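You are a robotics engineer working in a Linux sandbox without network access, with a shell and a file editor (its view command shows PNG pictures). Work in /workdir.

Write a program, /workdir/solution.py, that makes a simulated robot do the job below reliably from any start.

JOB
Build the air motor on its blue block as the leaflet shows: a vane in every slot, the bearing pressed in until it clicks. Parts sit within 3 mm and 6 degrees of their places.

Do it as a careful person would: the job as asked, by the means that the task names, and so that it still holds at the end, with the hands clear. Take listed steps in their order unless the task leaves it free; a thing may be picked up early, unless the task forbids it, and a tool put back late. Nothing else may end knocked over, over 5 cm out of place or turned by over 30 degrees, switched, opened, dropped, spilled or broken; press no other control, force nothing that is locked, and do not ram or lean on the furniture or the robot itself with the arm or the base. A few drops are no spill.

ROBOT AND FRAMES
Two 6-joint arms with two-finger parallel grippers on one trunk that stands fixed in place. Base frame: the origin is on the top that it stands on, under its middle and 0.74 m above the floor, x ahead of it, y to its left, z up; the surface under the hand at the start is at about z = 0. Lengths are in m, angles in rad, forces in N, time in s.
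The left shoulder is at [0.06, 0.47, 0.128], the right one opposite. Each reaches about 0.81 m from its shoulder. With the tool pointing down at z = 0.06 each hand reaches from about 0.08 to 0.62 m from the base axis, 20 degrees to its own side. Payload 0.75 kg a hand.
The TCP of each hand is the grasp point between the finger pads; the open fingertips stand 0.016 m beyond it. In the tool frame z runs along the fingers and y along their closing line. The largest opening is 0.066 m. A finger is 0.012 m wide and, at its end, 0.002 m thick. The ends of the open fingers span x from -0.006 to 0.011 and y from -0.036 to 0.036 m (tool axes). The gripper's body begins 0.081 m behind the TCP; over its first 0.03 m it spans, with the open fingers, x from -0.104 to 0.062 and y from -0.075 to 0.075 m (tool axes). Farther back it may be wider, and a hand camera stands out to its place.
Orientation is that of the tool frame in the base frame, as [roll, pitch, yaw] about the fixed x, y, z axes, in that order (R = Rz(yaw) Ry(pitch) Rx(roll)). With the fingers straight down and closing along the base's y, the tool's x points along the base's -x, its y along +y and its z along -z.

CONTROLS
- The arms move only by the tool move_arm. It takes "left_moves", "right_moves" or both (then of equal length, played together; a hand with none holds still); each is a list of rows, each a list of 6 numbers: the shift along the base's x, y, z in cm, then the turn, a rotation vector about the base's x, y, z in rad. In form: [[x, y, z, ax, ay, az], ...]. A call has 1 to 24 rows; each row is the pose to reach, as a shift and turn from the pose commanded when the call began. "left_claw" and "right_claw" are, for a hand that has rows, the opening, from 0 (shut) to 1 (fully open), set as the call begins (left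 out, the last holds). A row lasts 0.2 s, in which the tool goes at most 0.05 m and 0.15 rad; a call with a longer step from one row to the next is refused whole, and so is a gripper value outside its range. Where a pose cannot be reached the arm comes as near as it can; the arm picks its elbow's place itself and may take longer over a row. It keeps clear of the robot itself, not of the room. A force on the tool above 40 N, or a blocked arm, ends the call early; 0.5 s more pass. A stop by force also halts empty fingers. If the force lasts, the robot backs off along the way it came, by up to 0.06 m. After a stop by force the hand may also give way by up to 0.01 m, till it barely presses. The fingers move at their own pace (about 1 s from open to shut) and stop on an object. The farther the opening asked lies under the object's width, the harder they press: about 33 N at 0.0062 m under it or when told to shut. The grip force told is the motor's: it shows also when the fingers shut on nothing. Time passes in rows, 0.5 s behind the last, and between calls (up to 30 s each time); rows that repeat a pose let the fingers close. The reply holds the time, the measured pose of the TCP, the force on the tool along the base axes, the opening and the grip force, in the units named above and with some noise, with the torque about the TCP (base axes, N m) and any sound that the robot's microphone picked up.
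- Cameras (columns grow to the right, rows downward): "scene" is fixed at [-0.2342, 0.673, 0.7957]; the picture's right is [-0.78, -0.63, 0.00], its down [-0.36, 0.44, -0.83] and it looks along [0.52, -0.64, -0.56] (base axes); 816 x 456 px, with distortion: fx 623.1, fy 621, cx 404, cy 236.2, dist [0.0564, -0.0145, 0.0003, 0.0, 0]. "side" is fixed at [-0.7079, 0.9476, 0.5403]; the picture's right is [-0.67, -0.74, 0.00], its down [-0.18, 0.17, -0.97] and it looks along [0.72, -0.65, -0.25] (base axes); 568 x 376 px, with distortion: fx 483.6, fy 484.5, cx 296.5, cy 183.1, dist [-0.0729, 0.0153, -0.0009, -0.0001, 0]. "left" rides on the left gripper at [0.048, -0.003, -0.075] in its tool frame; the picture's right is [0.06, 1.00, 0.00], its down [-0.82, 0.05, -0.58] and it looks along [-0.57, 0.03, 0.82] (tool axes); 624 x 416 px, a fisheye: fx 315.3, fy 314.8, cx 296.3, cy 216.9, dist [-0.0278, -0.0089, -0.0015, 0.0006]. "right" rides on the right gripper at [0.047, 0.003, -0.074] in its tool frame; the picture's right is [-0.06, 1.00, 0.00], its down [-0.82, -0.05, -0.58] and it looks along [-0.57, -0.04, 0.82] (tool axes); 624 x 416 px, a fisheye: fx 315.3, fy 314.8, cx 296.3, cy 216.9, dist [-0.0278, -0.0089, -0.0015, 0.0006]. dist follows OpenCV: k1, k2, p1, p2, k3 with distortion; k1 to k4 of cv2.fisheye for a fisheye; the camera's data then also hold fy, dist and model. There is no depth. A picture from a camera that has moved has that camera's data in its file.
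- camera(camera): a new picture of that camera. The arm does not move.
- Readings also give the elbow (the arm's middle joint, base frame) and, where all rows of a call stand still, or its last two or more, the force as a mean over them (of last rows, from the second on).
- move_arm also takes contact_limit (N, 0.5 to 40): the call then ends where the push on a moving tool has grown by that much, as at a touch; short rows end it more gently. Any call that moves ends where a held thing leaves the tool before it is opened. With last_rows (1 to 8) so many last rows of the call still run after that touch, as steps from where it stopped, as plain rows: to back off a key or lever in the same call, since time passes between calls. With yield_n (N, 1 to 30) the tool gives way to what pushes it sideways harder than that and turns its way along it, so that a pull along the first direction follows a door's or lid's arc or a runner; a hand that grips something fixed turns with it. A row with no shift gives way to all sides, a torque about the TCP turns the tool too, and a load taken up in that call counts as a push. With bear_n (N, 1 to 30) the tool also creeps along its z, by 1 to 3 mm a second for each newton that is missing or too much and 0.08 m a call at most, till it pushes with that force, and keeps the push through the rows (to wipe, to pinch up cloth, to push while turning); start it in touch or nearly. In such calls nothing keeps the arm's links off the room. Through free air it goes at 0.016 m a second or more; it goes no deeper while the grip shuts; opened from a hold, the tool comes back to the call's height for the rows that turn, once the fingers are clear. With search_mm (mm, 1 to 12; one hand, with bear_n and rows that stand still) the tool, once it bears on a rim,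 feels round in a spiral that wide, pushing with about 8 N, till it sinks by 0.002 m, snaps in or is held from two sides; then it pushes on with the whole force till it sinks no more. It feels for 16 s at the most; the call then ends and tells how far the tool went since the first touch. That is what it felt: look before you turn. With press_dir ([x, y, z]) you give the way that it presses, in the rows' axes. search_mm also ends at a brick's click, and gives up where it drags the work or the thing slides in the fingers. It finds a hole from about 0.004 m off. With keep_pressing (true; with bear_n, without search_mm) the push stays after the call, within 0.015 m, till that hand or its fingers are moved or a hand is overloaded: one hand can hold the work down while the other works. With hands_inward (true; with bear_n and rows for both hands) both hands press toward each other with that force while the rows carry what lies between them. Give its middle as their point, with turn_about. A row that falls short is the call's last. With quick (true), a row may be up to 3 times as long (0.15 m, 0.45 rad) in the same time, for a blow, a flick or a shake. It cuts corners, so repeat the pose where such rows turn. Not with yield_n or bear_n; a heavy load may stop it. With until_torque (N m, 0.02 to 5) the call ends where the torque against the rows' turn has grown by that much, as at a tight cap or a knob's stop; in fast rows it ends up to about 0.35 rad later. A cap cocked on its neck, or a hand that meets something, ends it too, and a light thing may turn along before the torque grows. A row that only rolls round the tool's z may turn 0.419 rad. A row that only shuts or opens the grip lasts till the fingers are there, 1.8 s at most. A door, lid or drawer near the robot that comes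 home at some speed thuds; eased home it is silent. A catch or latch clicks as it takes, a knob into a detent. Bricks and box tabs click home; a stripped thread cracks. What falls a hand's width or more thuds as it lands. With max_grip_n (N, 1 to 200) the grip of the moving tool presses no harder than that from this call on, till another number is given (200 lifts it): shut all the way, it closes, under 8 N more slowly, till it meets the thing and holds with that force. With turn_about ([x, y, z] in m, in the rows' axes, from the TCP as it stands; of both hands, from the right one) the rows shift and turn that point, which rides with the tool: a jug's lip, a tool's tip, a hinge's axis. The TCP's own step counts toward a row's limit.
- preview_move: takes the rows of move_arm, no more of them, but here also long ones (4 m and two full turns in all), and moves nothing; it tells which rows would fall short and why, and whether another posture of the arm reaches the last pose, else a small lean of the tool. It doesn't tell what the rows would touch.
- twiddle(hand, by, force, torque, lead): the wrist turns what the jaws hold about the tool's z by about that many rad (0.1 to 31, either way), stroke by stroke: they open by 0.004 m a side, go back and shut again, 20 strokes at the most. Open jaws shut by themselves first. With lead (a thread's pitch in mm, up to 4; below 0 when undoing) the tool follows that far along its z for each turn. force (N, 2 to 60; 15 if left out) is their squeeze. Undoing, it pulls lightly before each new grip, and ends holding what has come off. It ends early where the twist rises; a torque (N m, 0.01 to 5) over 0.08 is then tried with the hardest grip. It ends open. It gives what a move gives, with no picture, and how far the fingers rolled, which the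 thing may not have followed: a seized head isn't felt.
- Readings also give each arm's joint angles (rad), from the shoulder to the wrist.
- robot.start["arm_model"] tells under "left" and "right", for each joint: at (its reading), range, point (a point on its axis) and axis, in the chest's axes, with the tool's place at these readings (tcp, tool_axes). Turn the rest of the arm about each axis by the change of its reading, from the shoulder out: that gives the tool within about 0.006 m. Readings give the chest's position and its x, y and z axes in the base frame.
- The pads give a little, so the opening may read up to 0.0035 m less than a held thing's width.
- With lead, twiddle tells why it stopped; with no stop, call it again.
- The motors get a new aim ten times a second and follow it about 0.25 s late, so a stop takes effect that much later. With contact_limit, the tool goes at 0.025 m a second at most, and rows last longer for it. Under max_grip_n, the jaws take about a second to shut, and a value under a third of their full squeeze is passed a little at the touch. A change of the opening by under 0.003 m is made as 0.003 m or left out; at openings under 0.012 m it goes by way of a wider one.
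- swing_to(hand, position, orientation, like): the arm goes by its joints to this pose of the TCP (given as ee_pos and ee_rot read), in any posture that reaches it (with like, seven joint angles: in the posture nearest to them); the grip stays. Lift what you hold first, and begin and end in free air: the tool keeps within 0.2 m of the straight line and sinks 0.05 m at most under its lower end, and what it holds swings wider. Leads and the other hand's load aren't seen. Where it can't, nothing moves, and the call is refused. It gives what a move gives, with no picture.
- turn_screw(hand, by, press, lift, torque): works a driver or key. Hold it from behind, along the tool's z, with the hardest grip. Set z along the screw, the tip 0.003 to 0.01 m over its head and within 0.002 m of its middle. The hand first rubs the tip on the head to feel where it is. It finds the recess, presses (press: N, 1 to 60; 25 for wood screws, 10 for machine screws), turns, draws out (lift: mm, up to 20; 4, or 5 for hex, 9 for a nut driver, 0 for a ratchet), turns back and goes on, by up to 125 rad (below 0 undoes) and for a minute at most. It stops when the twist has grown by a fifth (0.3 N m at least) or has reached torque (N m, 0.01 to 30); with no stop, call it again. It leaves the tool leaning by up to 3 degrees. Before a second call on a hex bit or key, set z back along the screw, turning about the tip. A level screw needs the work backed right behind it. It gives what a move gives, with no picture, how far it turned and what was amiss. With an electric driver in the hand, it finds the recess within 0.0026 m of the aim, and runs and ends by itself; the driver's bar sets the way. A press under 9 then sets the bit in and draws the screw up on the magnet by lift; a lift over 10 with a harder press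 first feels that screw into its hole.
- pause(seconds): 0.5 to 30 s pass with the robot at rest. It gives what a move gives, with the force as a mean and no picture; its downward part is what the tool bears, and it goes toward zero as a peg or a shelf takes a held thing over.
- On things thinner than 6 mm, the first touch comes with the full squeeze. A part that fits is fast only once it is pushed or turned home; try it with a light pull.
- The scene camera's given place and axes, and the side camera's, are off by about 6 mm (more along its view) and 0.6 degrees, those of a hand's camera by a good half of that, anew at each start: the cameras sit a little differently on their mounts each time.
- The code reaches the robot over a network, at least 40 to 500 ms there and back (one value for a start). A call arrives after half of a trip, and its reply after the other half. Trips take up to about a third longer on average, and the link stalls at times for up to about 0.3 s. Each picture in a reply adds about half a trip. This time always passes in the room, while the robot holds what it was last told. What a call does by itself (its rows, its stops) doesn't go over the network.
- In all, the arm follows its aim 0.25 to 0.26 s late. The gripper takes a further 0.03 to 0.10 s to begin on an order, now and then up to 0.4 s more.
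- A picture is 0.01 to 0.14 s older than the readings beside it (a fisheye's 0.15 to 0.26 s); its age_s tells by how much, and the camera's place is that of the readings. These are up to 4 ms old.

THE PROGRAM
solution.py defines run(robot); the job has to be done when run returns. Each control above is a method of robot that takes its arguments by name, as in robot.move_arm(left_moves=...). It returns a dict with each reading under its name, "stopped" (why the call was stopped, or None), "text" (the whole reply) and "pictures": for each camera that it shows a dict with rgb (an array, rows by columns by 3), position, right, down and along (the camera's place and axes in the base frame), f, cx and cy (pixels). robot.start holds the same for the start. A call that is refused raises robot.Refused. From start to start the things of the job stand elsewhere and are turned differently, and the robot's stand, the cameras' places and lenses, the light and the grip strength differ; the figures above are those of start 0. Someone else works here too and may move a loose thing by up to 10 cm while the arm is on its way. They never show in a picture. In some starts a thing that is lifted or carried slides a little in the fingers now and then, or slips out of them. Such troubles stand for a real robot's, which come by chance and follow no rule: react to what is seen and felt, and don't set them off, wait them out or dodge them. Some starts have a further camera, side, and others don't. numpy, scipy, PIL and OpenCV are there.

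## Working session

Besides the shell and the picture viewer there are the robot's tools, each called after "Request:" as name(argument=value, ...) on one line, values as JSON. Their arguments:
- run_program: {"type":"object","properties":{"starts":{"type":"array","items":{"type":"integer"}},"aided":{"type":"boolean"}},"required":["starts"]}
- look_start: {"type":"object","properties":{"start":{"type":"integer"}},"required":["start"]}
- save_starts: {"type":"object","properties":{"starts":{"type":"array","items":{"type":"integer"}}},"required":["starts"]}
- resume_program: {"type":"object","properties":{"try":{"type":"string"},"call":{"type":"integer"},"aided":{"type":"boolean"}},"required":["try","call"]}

Start 0 reads:
time_s: 0.0
left_ee_pos: [0.3953, 0.4696, 0.2045]
left_ee_rot: [3.14, -0.01, 3.136]
left_ft_force: [0.3, -0.4, 0.6]
left_moment: [-0.01, 0.02, 0.04]
left_gripper_width: 0.066
left_grip_force: 0.2
left_joint angles: [0.002, -0.07, 0.0, 1.731, -0.002, 1.491, -0.003]
left_elbow: [0.099, 0.4701, 0.4309]
right_ee_pos: [0.2854, -0.3067, 0.3115]
right_ee_rot: [-3.135, -0.009, -3.14]
right_ft_force: [-0.1, -0.4, -0.1]
right_moment: [0.01, -0.01, 0.0]
right_gripper_width: 0.066
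right_grip_force: 0.0
right_joint angles: [0.628, -0.225, 0.0, 1.536, 0.0, 1.845, 0.627]
right_elbow: [0.0531, -0.4751, 0.4339]
chest position: [0.0, -0.0, 0.1283]
chest axes: [[1.0, 0.0, 0.0], [0.0, 1.0, 0.0], [0.0, 0.0, 1.0]]
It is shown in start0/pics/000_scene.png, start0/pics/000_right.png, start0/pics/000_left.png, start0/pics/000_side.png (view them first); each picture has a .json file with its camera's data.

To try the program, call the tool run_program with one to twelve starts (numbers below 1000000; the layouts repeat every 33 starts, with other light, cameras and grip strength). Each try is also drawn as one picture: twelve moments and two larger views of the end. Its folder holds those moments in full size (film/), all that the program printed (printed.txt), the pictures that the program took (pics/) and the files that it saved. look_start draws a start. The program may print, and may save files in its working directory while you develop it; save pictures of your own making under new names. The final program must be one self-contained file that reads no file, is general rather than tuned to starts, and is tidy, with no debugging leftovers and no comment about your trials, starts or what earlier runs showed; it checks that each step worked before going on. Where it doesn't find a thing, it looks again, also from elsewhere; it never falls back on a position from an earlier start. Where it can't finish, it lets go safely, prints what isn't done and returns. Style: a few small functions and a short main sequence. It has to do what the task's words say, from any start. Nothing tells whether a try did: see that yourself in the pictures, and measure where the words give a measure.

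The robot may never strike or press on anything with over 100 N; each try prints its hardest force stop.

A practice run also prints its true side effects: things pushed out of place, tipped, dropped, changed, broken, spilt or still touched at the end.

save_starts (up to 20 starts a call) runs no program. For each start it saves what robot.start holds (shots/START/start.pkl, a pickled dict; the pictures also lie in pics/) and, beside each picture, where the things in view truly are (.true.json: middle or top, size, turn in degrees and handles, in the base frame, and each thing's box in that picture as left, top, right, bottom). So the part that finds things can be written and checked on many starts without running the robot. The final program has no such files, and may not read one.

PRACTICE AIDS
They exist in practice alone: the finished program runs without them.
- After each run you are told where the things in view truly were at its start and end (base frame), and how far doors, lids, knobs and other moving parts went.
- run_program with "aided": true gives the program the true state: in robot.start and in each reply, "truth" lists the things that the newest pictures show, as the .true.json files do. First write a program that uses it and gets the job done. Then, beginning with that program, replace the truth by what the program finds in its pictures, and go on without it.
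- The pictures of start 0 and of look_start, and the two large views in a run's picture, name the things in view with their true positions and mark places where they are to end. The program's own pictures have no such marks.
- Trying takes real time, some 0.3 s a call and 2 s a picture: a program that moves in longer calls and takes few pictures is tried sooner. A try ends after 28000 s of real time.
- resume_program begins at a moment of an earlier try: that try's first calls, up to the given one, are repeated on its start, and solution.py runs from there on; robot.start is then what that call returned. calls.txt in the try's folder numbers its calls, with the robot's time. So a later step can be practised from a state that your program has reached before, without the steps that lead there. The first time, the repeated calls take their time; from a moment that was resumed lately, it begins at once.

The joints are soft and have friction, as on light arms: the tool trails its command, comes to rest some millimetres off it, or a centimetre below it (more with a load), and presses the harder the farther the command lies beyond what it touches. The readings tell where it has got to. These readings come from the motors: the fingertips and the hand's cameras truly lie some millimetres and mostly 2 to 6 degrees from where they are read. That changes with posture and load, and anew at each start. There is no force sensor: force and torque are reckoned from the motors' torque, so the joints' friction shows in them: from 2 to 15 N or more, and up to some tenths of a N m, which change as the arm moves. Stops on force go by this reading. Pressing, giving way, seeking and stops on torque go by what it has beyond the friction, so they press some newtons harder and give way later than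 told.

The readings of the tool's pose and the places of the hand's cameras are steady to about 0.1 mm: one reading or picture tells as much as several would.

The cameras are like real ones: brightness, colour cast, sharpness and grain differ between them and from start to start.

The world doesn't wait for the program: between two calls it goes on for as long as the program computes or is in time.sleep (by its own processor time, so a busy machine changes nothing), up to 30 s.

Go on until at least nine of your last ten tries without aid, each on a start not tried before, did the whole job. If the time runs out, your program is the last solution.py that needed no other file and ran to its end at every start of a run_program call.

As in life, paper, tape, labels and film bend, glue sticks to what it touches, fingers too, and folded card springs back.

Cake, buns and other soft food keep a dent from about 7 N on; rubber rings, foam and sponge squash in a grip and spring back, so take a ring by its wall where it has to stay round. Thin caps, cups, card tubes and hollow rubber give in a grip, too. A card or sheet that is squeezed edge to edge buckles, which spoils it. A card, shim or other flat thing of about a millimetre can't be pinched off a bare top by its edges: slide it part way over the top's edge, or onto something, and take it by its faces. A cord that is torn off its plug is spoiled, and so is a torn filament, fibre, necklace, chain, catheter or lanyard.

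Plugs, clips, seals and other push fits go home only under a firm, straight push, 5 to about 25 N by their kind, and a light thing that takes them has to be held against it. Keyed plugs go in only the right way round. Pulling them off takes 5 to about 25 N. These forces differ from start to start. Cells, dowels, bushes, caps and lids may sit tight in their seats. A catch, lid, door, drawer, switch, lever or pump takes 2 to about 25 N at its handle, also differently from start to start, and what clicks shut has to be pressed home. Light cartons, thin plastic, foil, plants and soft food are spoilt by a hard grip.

```bash
cd /workdir; ls -laR . | head -50; cat start0/pics/*.json; nproc; free -g; python3 -c "import cv2, scipy, numpy; print(cv2.__version__, scipy.__version__, numpy.__version__)"
```

```text
.:
total 16
drwxr-xr-x  4 agent agent 4096 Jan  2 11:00 .
drwxr-xr-x 22 root  root  4096 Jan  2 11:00 ..
drwxr-xr-x  2 agent agent 4096 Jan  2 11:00 pics
drwxr-xr-x  3 agent agent 4096 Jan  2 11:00 start0

./pics:
total 8
drwxr-xr-x 2 agent agent 4096 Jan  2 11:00 .
drwxr-xr-x 4 agent agent 4096 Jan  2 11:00 ..

./start0:
total 12
drwxr-xr-x 3 agent agent 4096 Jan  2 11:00 .
drwxr-xr-x 4 agent agent 4096 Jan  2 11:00 ..
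drwxr-xr-x 2 agent agent 4096 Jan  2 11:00 pics

./start0/pics:
total 1644
drwxr-xr-x 2 agent agent   4096 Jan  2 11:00 .
drwxr-xr-x 3 agent agent   4096 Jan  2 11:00 ..
-rw-r--r-- 1 agent agent    276 Jan  1  1970 000_left.json
-rw-r--r-- 1 agent agent 294831 Jan  1  1970 000_left.png
-rw-r--r-- 1 agent agent    279 Jan  1  1970 000_right.json
-rw-r--r-- 1 agent agent 363240 Jan  1  1970 000_right.png
-rw-r--r-- 1 agent agent    273 Jan  1  1970 000_scene.json
-rw-r--r-- 1 agent agent 612905 Jan  1  1970 000_scene.png
-rw-r--r-- 1 agent agent    280 Jan  1  1970 000_side.json
-rw-r--r-- 1 agent agent 384693 Jan  1  1970 000_side.png
{"position": [0.3487, 0.4673, 0.2798], "right": [-0.0556, 0.9984, 0.0022], "down": [0.8221, 0.0446, 0.5676], "along": [0.5667, 0.0334, -0.8233], "f": 315.3, "cx": 296.3, "cy": 216.9, "fy": 314.8, "dist": [-0.0278, -0.0089, -0.0015, 0.0006], "model": "fisheye", "age_s": 0.234}{"position": [0.2379, -0.3038, 0.3864], "right": [0.0575, 0.9983, -0.0078], "down": [0.8213, -0.0429, 0.5689], "along": [0.5676, -0.0391, -0.8224], "f": 315.3, "cx": 296.3, "cy": 216.9, "fy": 314.8, "dist": [-0.0278, -0.0089, -0.0015, 0.0006], "model": "fisheye", "age_s": 0.238}{"position": [-0.2342, 0.673, 0.7957], "right": [-0.7761, -0.6307, 0.0], "down": [-0.3551, 0.437, -0.8264], "along": [0.5212, -0.6413, -0.5631], "f": 623.1, "cx": 404.0, "cy": 236.2, "fy": 621.0, "dist": [0.0564, -0.0145, 0.0003, 0.0, 0], "model": "radial", "age_s": 0.058}{"position": [-0.7079, 0.9476, 0.5403], "right": [-0.6731, -0.7396, 0.0], "down": [-0.1847, 0.1681, -0.9683], "along": [0.7161, -0.6517, -0.2498], "f": 483.6, "cx": 296.5, "cy": 183.1, "fy": 484.5, "dist": [-0.0729, 0.0153, -0.0009, -0.0001, 0], "model": "radial", "age_s": 0.063}2
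               total        used        free      shared  buff/cache   available
Mem:               3           0           3           0           0           3
Swap:              0           0           0
4.12.0 1.16.1 2.3.5
```

View /workdir/start0/pics/000_scene.png

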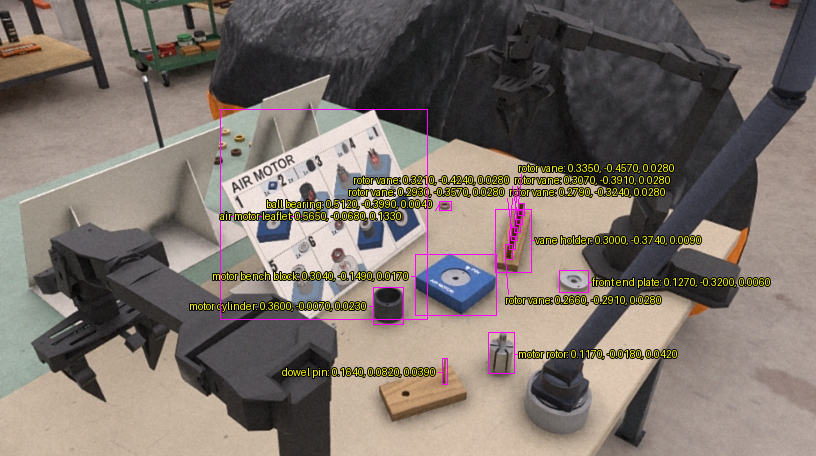

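View /workdir/start0/pics/000_right.png

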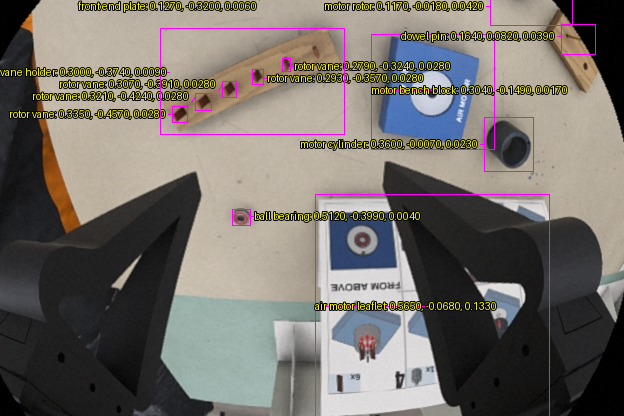

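View /workdir/start0/pics/000_left.png

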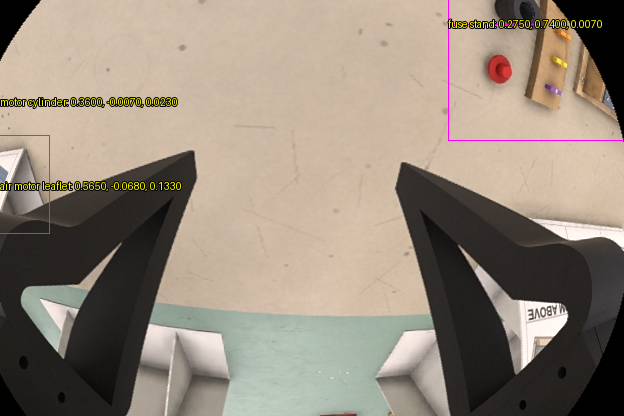

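View /workdir/start0/pics/000_side.png

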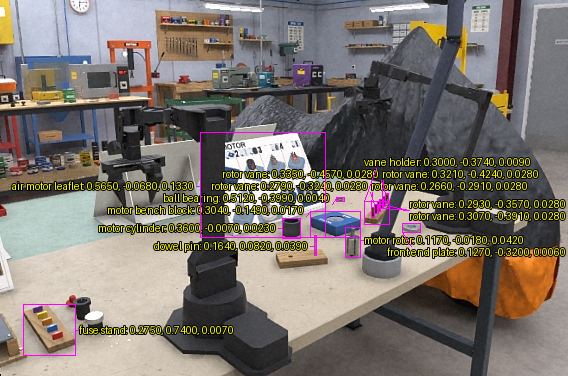

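Request:
save_starts(starts=[0,1,2,3,4,5,6,7,8,9,10,11,12,13,14,15,16,17,18,19])

```text
shots/0: start.pkl, pics/000_scene.true.json, pics/000_right.true.json, pics/000_left.true.json, pics/000_side.true.json
shots/1: start.pkl, pics/000_scene.true.json, pics/000_right.true.json, pics/000_left.true.json, pics/000_side.true.json
shots/2: start.pkl, pics/000_scene.true.json, pics/000_right.true.json, pics/000_left.true.json, pics/000_side.true.json
shots/3: start.pkl, pics/000_scene.true.json, pics/000_right.true.json, pics/000_left.true.json, pics/000_side.true.json
shots/4: start.pkl, pics/000_scene.true.json, pics/000_right.true.json, pics/000_left.true.json, pics/000_side.true.json
shots/5: start.pkl, pics/000_scene.true.json, pics/000_right.true.json, pics/000_left.true.json, pics/000_side.true.json
shots/6: start.pkl, pics/000_scene.true.json, pics/000_right.true.json, pics/000_left.true.json, pics/000_side.true.json
shots/7: start.pkl, pics/000_scene.true.json, pics/000_right.true.json, pics/000_left.true.json, pics/000_side.true.json
shots/8: start.pkl, pics/000_scene.true.json, pics/000_right.true.json, pics/000_left.true.json, pics/000_side.true.json
shots/9: start.pkl, pics/000_scene.true.json, pics/000_right.true.json, pics/000_left.true.json, pics/000_side.true.json
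shots/10: start.pkl, pics/000_scene.true.json, pics/000_right.true.json, pics/000_left.true.json, pics/000_side.true.json
shots/11: start.pkl, pics/000_scene.true.json, pics/000_right.true.json, pics/000_left.true.json, pics/000_side.true.json
shots/12: start.pkl, pics/000_scene.true.json, pics/000_right.true.json, pics/000_left.true.json, pics/000_side.true.json
shots/13: start.pkl, pics/000_scene.true.json, pics/000_right.true.json, pics/000_left.true.json, pics/000_side.true.json
shots/14: start.pkl, pics/000_scene.true.json, pics/000_right.true.json, pics/000_left.true.json, pics/000_side.true.json
shots/15: start.pkl, pics/000_scene.true.json, pics/000_right.true.json, pics/000_left.true.json, pics/000_side.true.json
shots/16: start.pkl, pics/000_scene.true.json, pics/000_right.true.json, pics/000_left.true.json, pics/000_side.true.json
shots/17: start.pkl, pics/000_scene.true.json, pics/000_right.true.json, pics/000_left.true.json, pics/000_side.true.json
shots/18: start.pkl, pics/000_scene.true.json, pics/000_right.true.json, pics/000_left.true.json, pics/000_side.true.json
shots/19: start.pkl, pics/000_scene.true.json, pics/000_right.true.json, pics/000_left.true.json, pics/000_side.true.json
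```

Request:
save_starts(starts=[20,21,22,23,24,25,26,27,28,29,30,31,32,33,34,35,36,37,38,39])

```text
shots/20: start.pkl, pics/000_scene.true.json, pics/000_right.true.json, pics/000_left.true.json, pics/000_side.true.json
shots/21: start.pkl, pics/000_scene.true.json, pics/000_right.true.json, pics/000_left.true.json, pics/000_side.true.json
shots/22: start.pkl, pics/000_scene.true.json, pics/000_right.true.json, pics/000_left.true.json, pics/000_side.true.json
shots/23: start.pkl, pics/000_scene.true.json, pics/000_right.true.json, pics/000_left.true.json, pics/000_side.true.json
shots/24: start.pkl, pics/000_scene.true.json, pics/000_right.true.json, pics/000_left.true.json, pics/000_side.true.json
shots/25: start.pkl, pics/000_scene.true.json, pics/000_right.true.json, pics/000_left.true.json, pics/000_side.true.json
shots/26: start.pkl, pics/000_scene.true.json, pics/000_right.true.json, pics/000_left.true.json, pics/000_side.true.json
shots/27: start.pkl, pics/000_scene.true.json, pics/000_right.true.json, pics/000_left.true.json, pics/000_side.true.json
shots/28: start.pkl, pics/000_scene.true.json, pics/000_right.true.json, pics/000_left.true.json, pics/000_side.true.json
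shots/29: start.pkl, pics/000_scene.true.json, pics/000_right.true.json, pics/000_left.true.json, pics/000_side.true.json
shots/30: start.pkl, pics/000_scene.true.json, pics/000_right.true.json, pics/000_left.true.json, pics/000_side.true.json
shots/31: start.pkl, pics/000_scene.true.json, pics/000_right.true.json, pics/000_left.true.json, pics/000_side.true.json
shots/32: start.pkl, pics/000_scene.true.json, pics/000_right.true.json, pics/000_left.true.json, pics/000_side.true.json
shots/33: start.pkl, pics/000_scene.true.json, pics/000_right.true.json, pics/000_left.true.json, pics/000_side.true.json
shots/34: start.pkl, pics/000_scene.true.json, pics/000_right.true.json, pics/000_left.true.json, pics/000_side.true.json
shots/35: start.pkl, pics/000_scene.true.json, pics/000_right.true.json, pics/000_left.true.json, pics/000_side.true.json
shots/36: start.pkl, pics/000_scene.true.json, pics/000_right.true.json, pics/000_left.true.json, pics/000_side.true.json
shots/37: start.pkl, pics/000_scene.true.json, pics/000_right.true.json, pics/000_left.true.json, pics/000_side.true.json
shots/38: start.pkl, pics/000_scene.true.json, pics/000_right.true.json, pics/000_left.true.json, pics/000_side.true.json
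shots/39: start.pkl, pics/000_scene.true.json, pics/000_right.true.json, pics/000_left.true.json, pics/000_side.true.json
```

```bash
cd /workdir; ls shots/0 shots/0/pics; cat shots/0/pics/000_scene.true.json; echo; python3 -c "
import pickle
s=pickle.load(open('shots/0/start.pkl','rb'))
for k,v in s.items():
    if k=='pictures':
        for c,p in v.items(): print(c,{a:(b if a!='rgb' else b.shape) for a,b in p.items()})
    else: print(k,repr(v))
"
```

```text
shots/0:
pics
start.pkl

shots/0/pics:
000_left.json
000_left.png
000_left.true.json
000_right.json
000_right.png
000_right.true.json
000_scene.json
000_scene.png
000_scene.true.json
000_side.json
000_side.png
000_side.true.json
{"time_s": 0.0, "things": [{"name": "motor bench block", "centre": [0.304, -0.149, 0.017], "size": [0.12, 0.11, 0.034], "yaw": 176.0, "tilt": 0, "foot_top_z": [0.0, 0.034], "box": [415, 254, 496, 315]}, {"name": "motor cylinder", "centre": [0.36, -0.007, 0.023], "size": [0.058, 0.058, 0.045], "yaw": 37.0, "tilt": 0, "foot_top_z": [0.0, 0.045], "box": [373, 287, 403, 324]}, {"name": "dowel pin", "centre": [0.164, 0.082, 0.039], "size": [0.004, 0.004, 0.068], "yaw": -120.0, "tilt": 0, "foot_top_z": [0.005, 0.073], "box": [442, 358, 447, 384]}, {"name": "motor rotor", "centre": [0.117, -0.018, 0.042], "size": [0.04, 0.04, 0.083], "yaw": -88.0, "tilt": 0, "foot_top_z": [0.0, 0.083], "box": [488, 332, 514, 373]}, {"name": "rotor vane", "centre": [0.266, -0.291, 0.028], "size": [0.011, 0.003, 0.044], "yaw": 23.0, "tilt": 0, "foot_top_z": [0.006, 0.05], "box": [505, 244, 512, 259]}, {"name": "rotor vane", "centre": [0.279, -0.324, 0.028], "size": [0.011, 0.003, 0.044], "yaw": 23.0, "tilt": 0, "foot_top_z": [0.006, 0.05], "box": [509, 236, 515, 249]}, {"name": "rotor vane", "centre": [0.293, -0.357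, 0.028], "size": [0.011, 0.003, 0.044], "yaw": 23.0, "tilt": 0, "foot_top_z": [0.006, 0.05], "box": [511, 227, 517, 240]}, {"name": "rotor vane", "centre": [0.307, -0.391, 0.028], "size": [0.011, 0.003, 0.044], "yaw": 23.0, "tilt": 0, "foot_top_z": [0.006, 0.05], "box": [514, 219, 520, 232]}, {"name": "rotor vane", "centre": [0.321, -0.424, 0.028], "size": [0.011, 0.003, 0.044], "yaw": 23.0, "tilt": 0, "foot_top_z": [0.006, 0.05], "box": [516, 210, 522, 224]}, {"name": "rotor vane", "centre": [0.335, -0.457, 0.028], "size": [0.011, 0.003, 0.044], "yaw": 23.0, "tilt": 0, "foot_top_z": [0.006, 0.05], "box": [518, 203, 524, 215]}, {"name": "front end plate", "centre": [0.127, -0.32, 0.006], "size": [0.058, 0.058, 0.012], "yaw": 47.0, "tilt": 0, "foot_top_z": [0.0, 0.012], "box": [559, 270, 588, 292]}, {"name": "ball bearing", "centre": [0.512, -0.399, 0.004], "size": [0.028, 0.028, 0.008], "yaw": 157.0, "tilt": 0, "foot_top_z": [0.0, 0.008], "box": [439, 201, 451, 210]}, {"name": "vane holder", "centre": [0.3, -0.374, 0.009], "size": [0.224, 0.046, 0.018], "yaw": -67.0, "tilt": 0, "foot_top_z": [0.0, 0.018], "box": [495, 209, 531, 272]}, {"name": "fuse stand", "centre": [0.275, 0.74, 0.007], "size": [0.18, 0.05, 0.014], "yaw": 0.0, "tilt": 0, "foot_top_z": [0.0, 0.014]}, {"name": "air motor leaflet", "centre": [0.565, -0.068, 0.133], "size": [0.42, 0.193, 0.265], "yaw": -88.0, "tilt": 0, "foot_top_z": [0.0, 0.265], "box": [220, 109, 427, 319]}]}
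stopped None
text 'time_s: 0.0\nleft_ee_pos: [0.3953, 0.4696, 0.2045]\nleft_ee_rot: [3.14, -0.01, 3.136]\nleft_ft_force: [0.3, -0.4, 0.6]\nleft_moment: [-0.01, 0.02, 0.04]\nleft_gripper_width: 0.066\nleft_grip_force: 0.2\nleft_joint angles: [0.002, -0.07, 0.0, 1.731, -0.002, 1.491, -0.003]\nleft_elbow: [0.099, 0.4701, 0.4309]\nright_ee_pos: [0.2854, -0.3067, 0.3115]\nright_ee_rot: [-3.135, -0.009, -3.14]\nright_ft_force: [-0.1, -0.4, -0.1]\nright_moment: [0.01, -0.01, 0.0]\nright_gripper_width: 0.066\nright_grip_force: 0.0\nright_joint angles: [0.628, -0.225, 0.0, 1.536, 0.0, 1.845, 0.627]\nright_elbow: [0.0531, -0.4751, 0.4339]\nchest position: [0.0, -0.0, 0.1283]\nchest axes: [[1.0, 0.0, 0.0], [0.0, 1.0, 0.0], [0.0, 0.0, 1.0]]'
time_s 0.0
left_ee_pos [0.3953, 0.4696, 0.2045]
left_ee_rot [3.14, -0.01, 3.136]
left_ft_force [0.3, -0.4, 0.6]
left_moment [-0.01, 0.02, 0.04]
left_gripper_width 0.066
left_grip_force 0.2
left_joint angles [0.002, -0.07, 0.0, 1.731, -0.002, 1.491, -0.003]
left_elbow [0.099, 0.4701, 0.4309]
right_ee_pos [0.2854, -0.3067, 0.3115]
right_ee_rot [-3.135, -0.009, -3.14]
right_ft_force [-0.1, -0.4, -0.1]
right_moment [0.01, -0.01, 0.0]
right_gripper_width 0.066
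right_grip_force 0.0
right_joint angles [0.628, -0.225, 0.0, 1.536, 0.0, 1.845, 0.627]
right_elbow [0.0531, -0.4751, 0.4339]
chest position [0.0, -0.0, 0.1283]
chest axes [[1.0, 0.0, 0.0], [0.0, 1.0, 0.0], [0.0, 0.0, 1.0]]
scene {'position': array([-0.2342,  0.673 ,  0.7957]), 'right': array([-0.7761, -0.6307,  0.    ]), 'down': array([-0.3551,  0.437 , -0.8264]), 'along': array([ 0.5212, -0.6413, -0.5631]), 'f': 623.1, 'cx': 404.0, 'cy': 236.2, 'fy': 621.0, 'dist': array([ 0.0564, -0.0145,  0.0003,  0.    ,  0.    ]), 'model': 'radial', 'age_s': 0.058, 'rgb': (456, 816, 3)}
right {'position': array([ 0.2379, -0.3038,  0.3864]), 'right': array([ 0.0575,  0.9983, -0.0078]), 'down': array([ 0.8213, -0.0429,  0.5689]), 'along': array([ 0.5676, -0.0391, -0.8224]), 'f': 315.3, 'cx': 296.3, 'cy': 216.9, 'fy': 314.8, 'dist': array([-0.0278, -0.0089, -0.0015,  0.0006]), 'model': 'fisheye', 'age_s': 0.238, 'rgb': (416, 624, 3)}
left {'position': array([0.3487, 0.4673, 0.2798]), 'right': array([-0.0556,  0.9984,  0.0022]), 'down': array([0.8221, 0.0446, 0.5676]), 'along': array([ 0.5667,  0.0334, -0.8233]), 'f': 315.3, 'cx': 296.3, 'cy': 216.9, 'fy': 314.8, 'dist': array([-0.0278, -0.0089, -0.0015,  0.0006]), 'model': 'fisheye', 'age_s': 0.234, 'rgb': (416, 624, 3)}
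side {'position': array([-0.7079,  0.9476,  0.5403]), 'right': array([-0.6731, -0.7396,  0.    ]), 'down': array([-0.1847,  0.1681, -0.9683]), 'along': array([ 0.7161, -0.6517, -0.2498]), 'f': 483.6, 'cx': 296.5, 'cy': 183.1, 'fy': 484.5, 'dist': array([-0.0729,  0.0153, -0.0009, -0.0001,  0.    ]), 'model': 'radial', 'age_s': 0.063, 'rgb': (376, 568, 3)}
arm_model {'left': {'at': [0.00209, -0.06964, 0.0, 1.73154, -0.00192, 1.49034, -0.00436], 'range': [[-3.05433, 3.05433], [-1.81514, 1.22173], [0.0, 0.0], [0.03491, 3.10669], [-3.05433, 3.05433], [-1.8326, 2.19911], [-3.05433, 3.05433]], 'point': [[0.06, 0.47, -0.048], [0.06, 0.47, 0.0], [0.06, 0.47, 0.0], [0.0985, 0.4699, 0.3035], [0.2977, 0.4695, 0.2853], [0.3973, 0.4693, 0.2762], [0.3962, 0.4695, 0.1714]], 'axis': [[0.0, 0.0, -1.0], [0.0021, 1.0, 0.0], [0.0, 0.0, 0.0], [0.0021, 1.0, 0.0], [-0.9959, 0.0021, 0.091], [0.0023, 1.0, 0.0019], [0.0106, -0.002, 0.9999]], 'slides': [False, False, False, False, False, False, False], 'tcp': [0.3952, 0.4697, 0.0764], 'tool_axes': [[-0.9999, 0.0058, 0.0098], [0.0058, 1.0, 0.0019], [-0.0098, 0.002, -1.0]]}, 'right': {'at': [0.62779, -0.22602, 0.0, 1.53519, -0.00052, 1.84464, 0.6257], 'range': [[-3.05433, 3.05433], [-1.81514, 1.22173], [0.0, 0.0], [0.03491, 3.10669], [-3.05433, 3.05433], [-1.8326, 2.19911], [-3.05433, 3.05433]], 'point': [[0.06, -0.47, -0.048], [0.06, -0.47, 0.0], [0.06, -0.47, 0.0], [0.0526, -0.4754, 0.3058], [0.2089, -0.3619, 0.3575], [0.2871, -0.3052, 0.3834], [0.2861, -0.306, 0.2786]], 'axis': [[0.0, 0.0, 1.0], [-0.5874, 0.8093, 0.0], [0.0, 0.0, 0.0], [-0.5874, 0.8093, 0.0], [0.7817, 0.5674, 0.2587], [-0.5873, 0.8094, -0.0005], [-0.0095, -0.0076, -0.9999]], 'slides': [False, False, False, False, False, False, False], 'tcp': [0.2853, -0.3067, 0.1836], 'tool_axes':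 [[-1.0, -0.0011, 0.0087], [-0.0012, 1.0, -0.0076], [-0.0087, -0.0076, -0.9999]]}}
```

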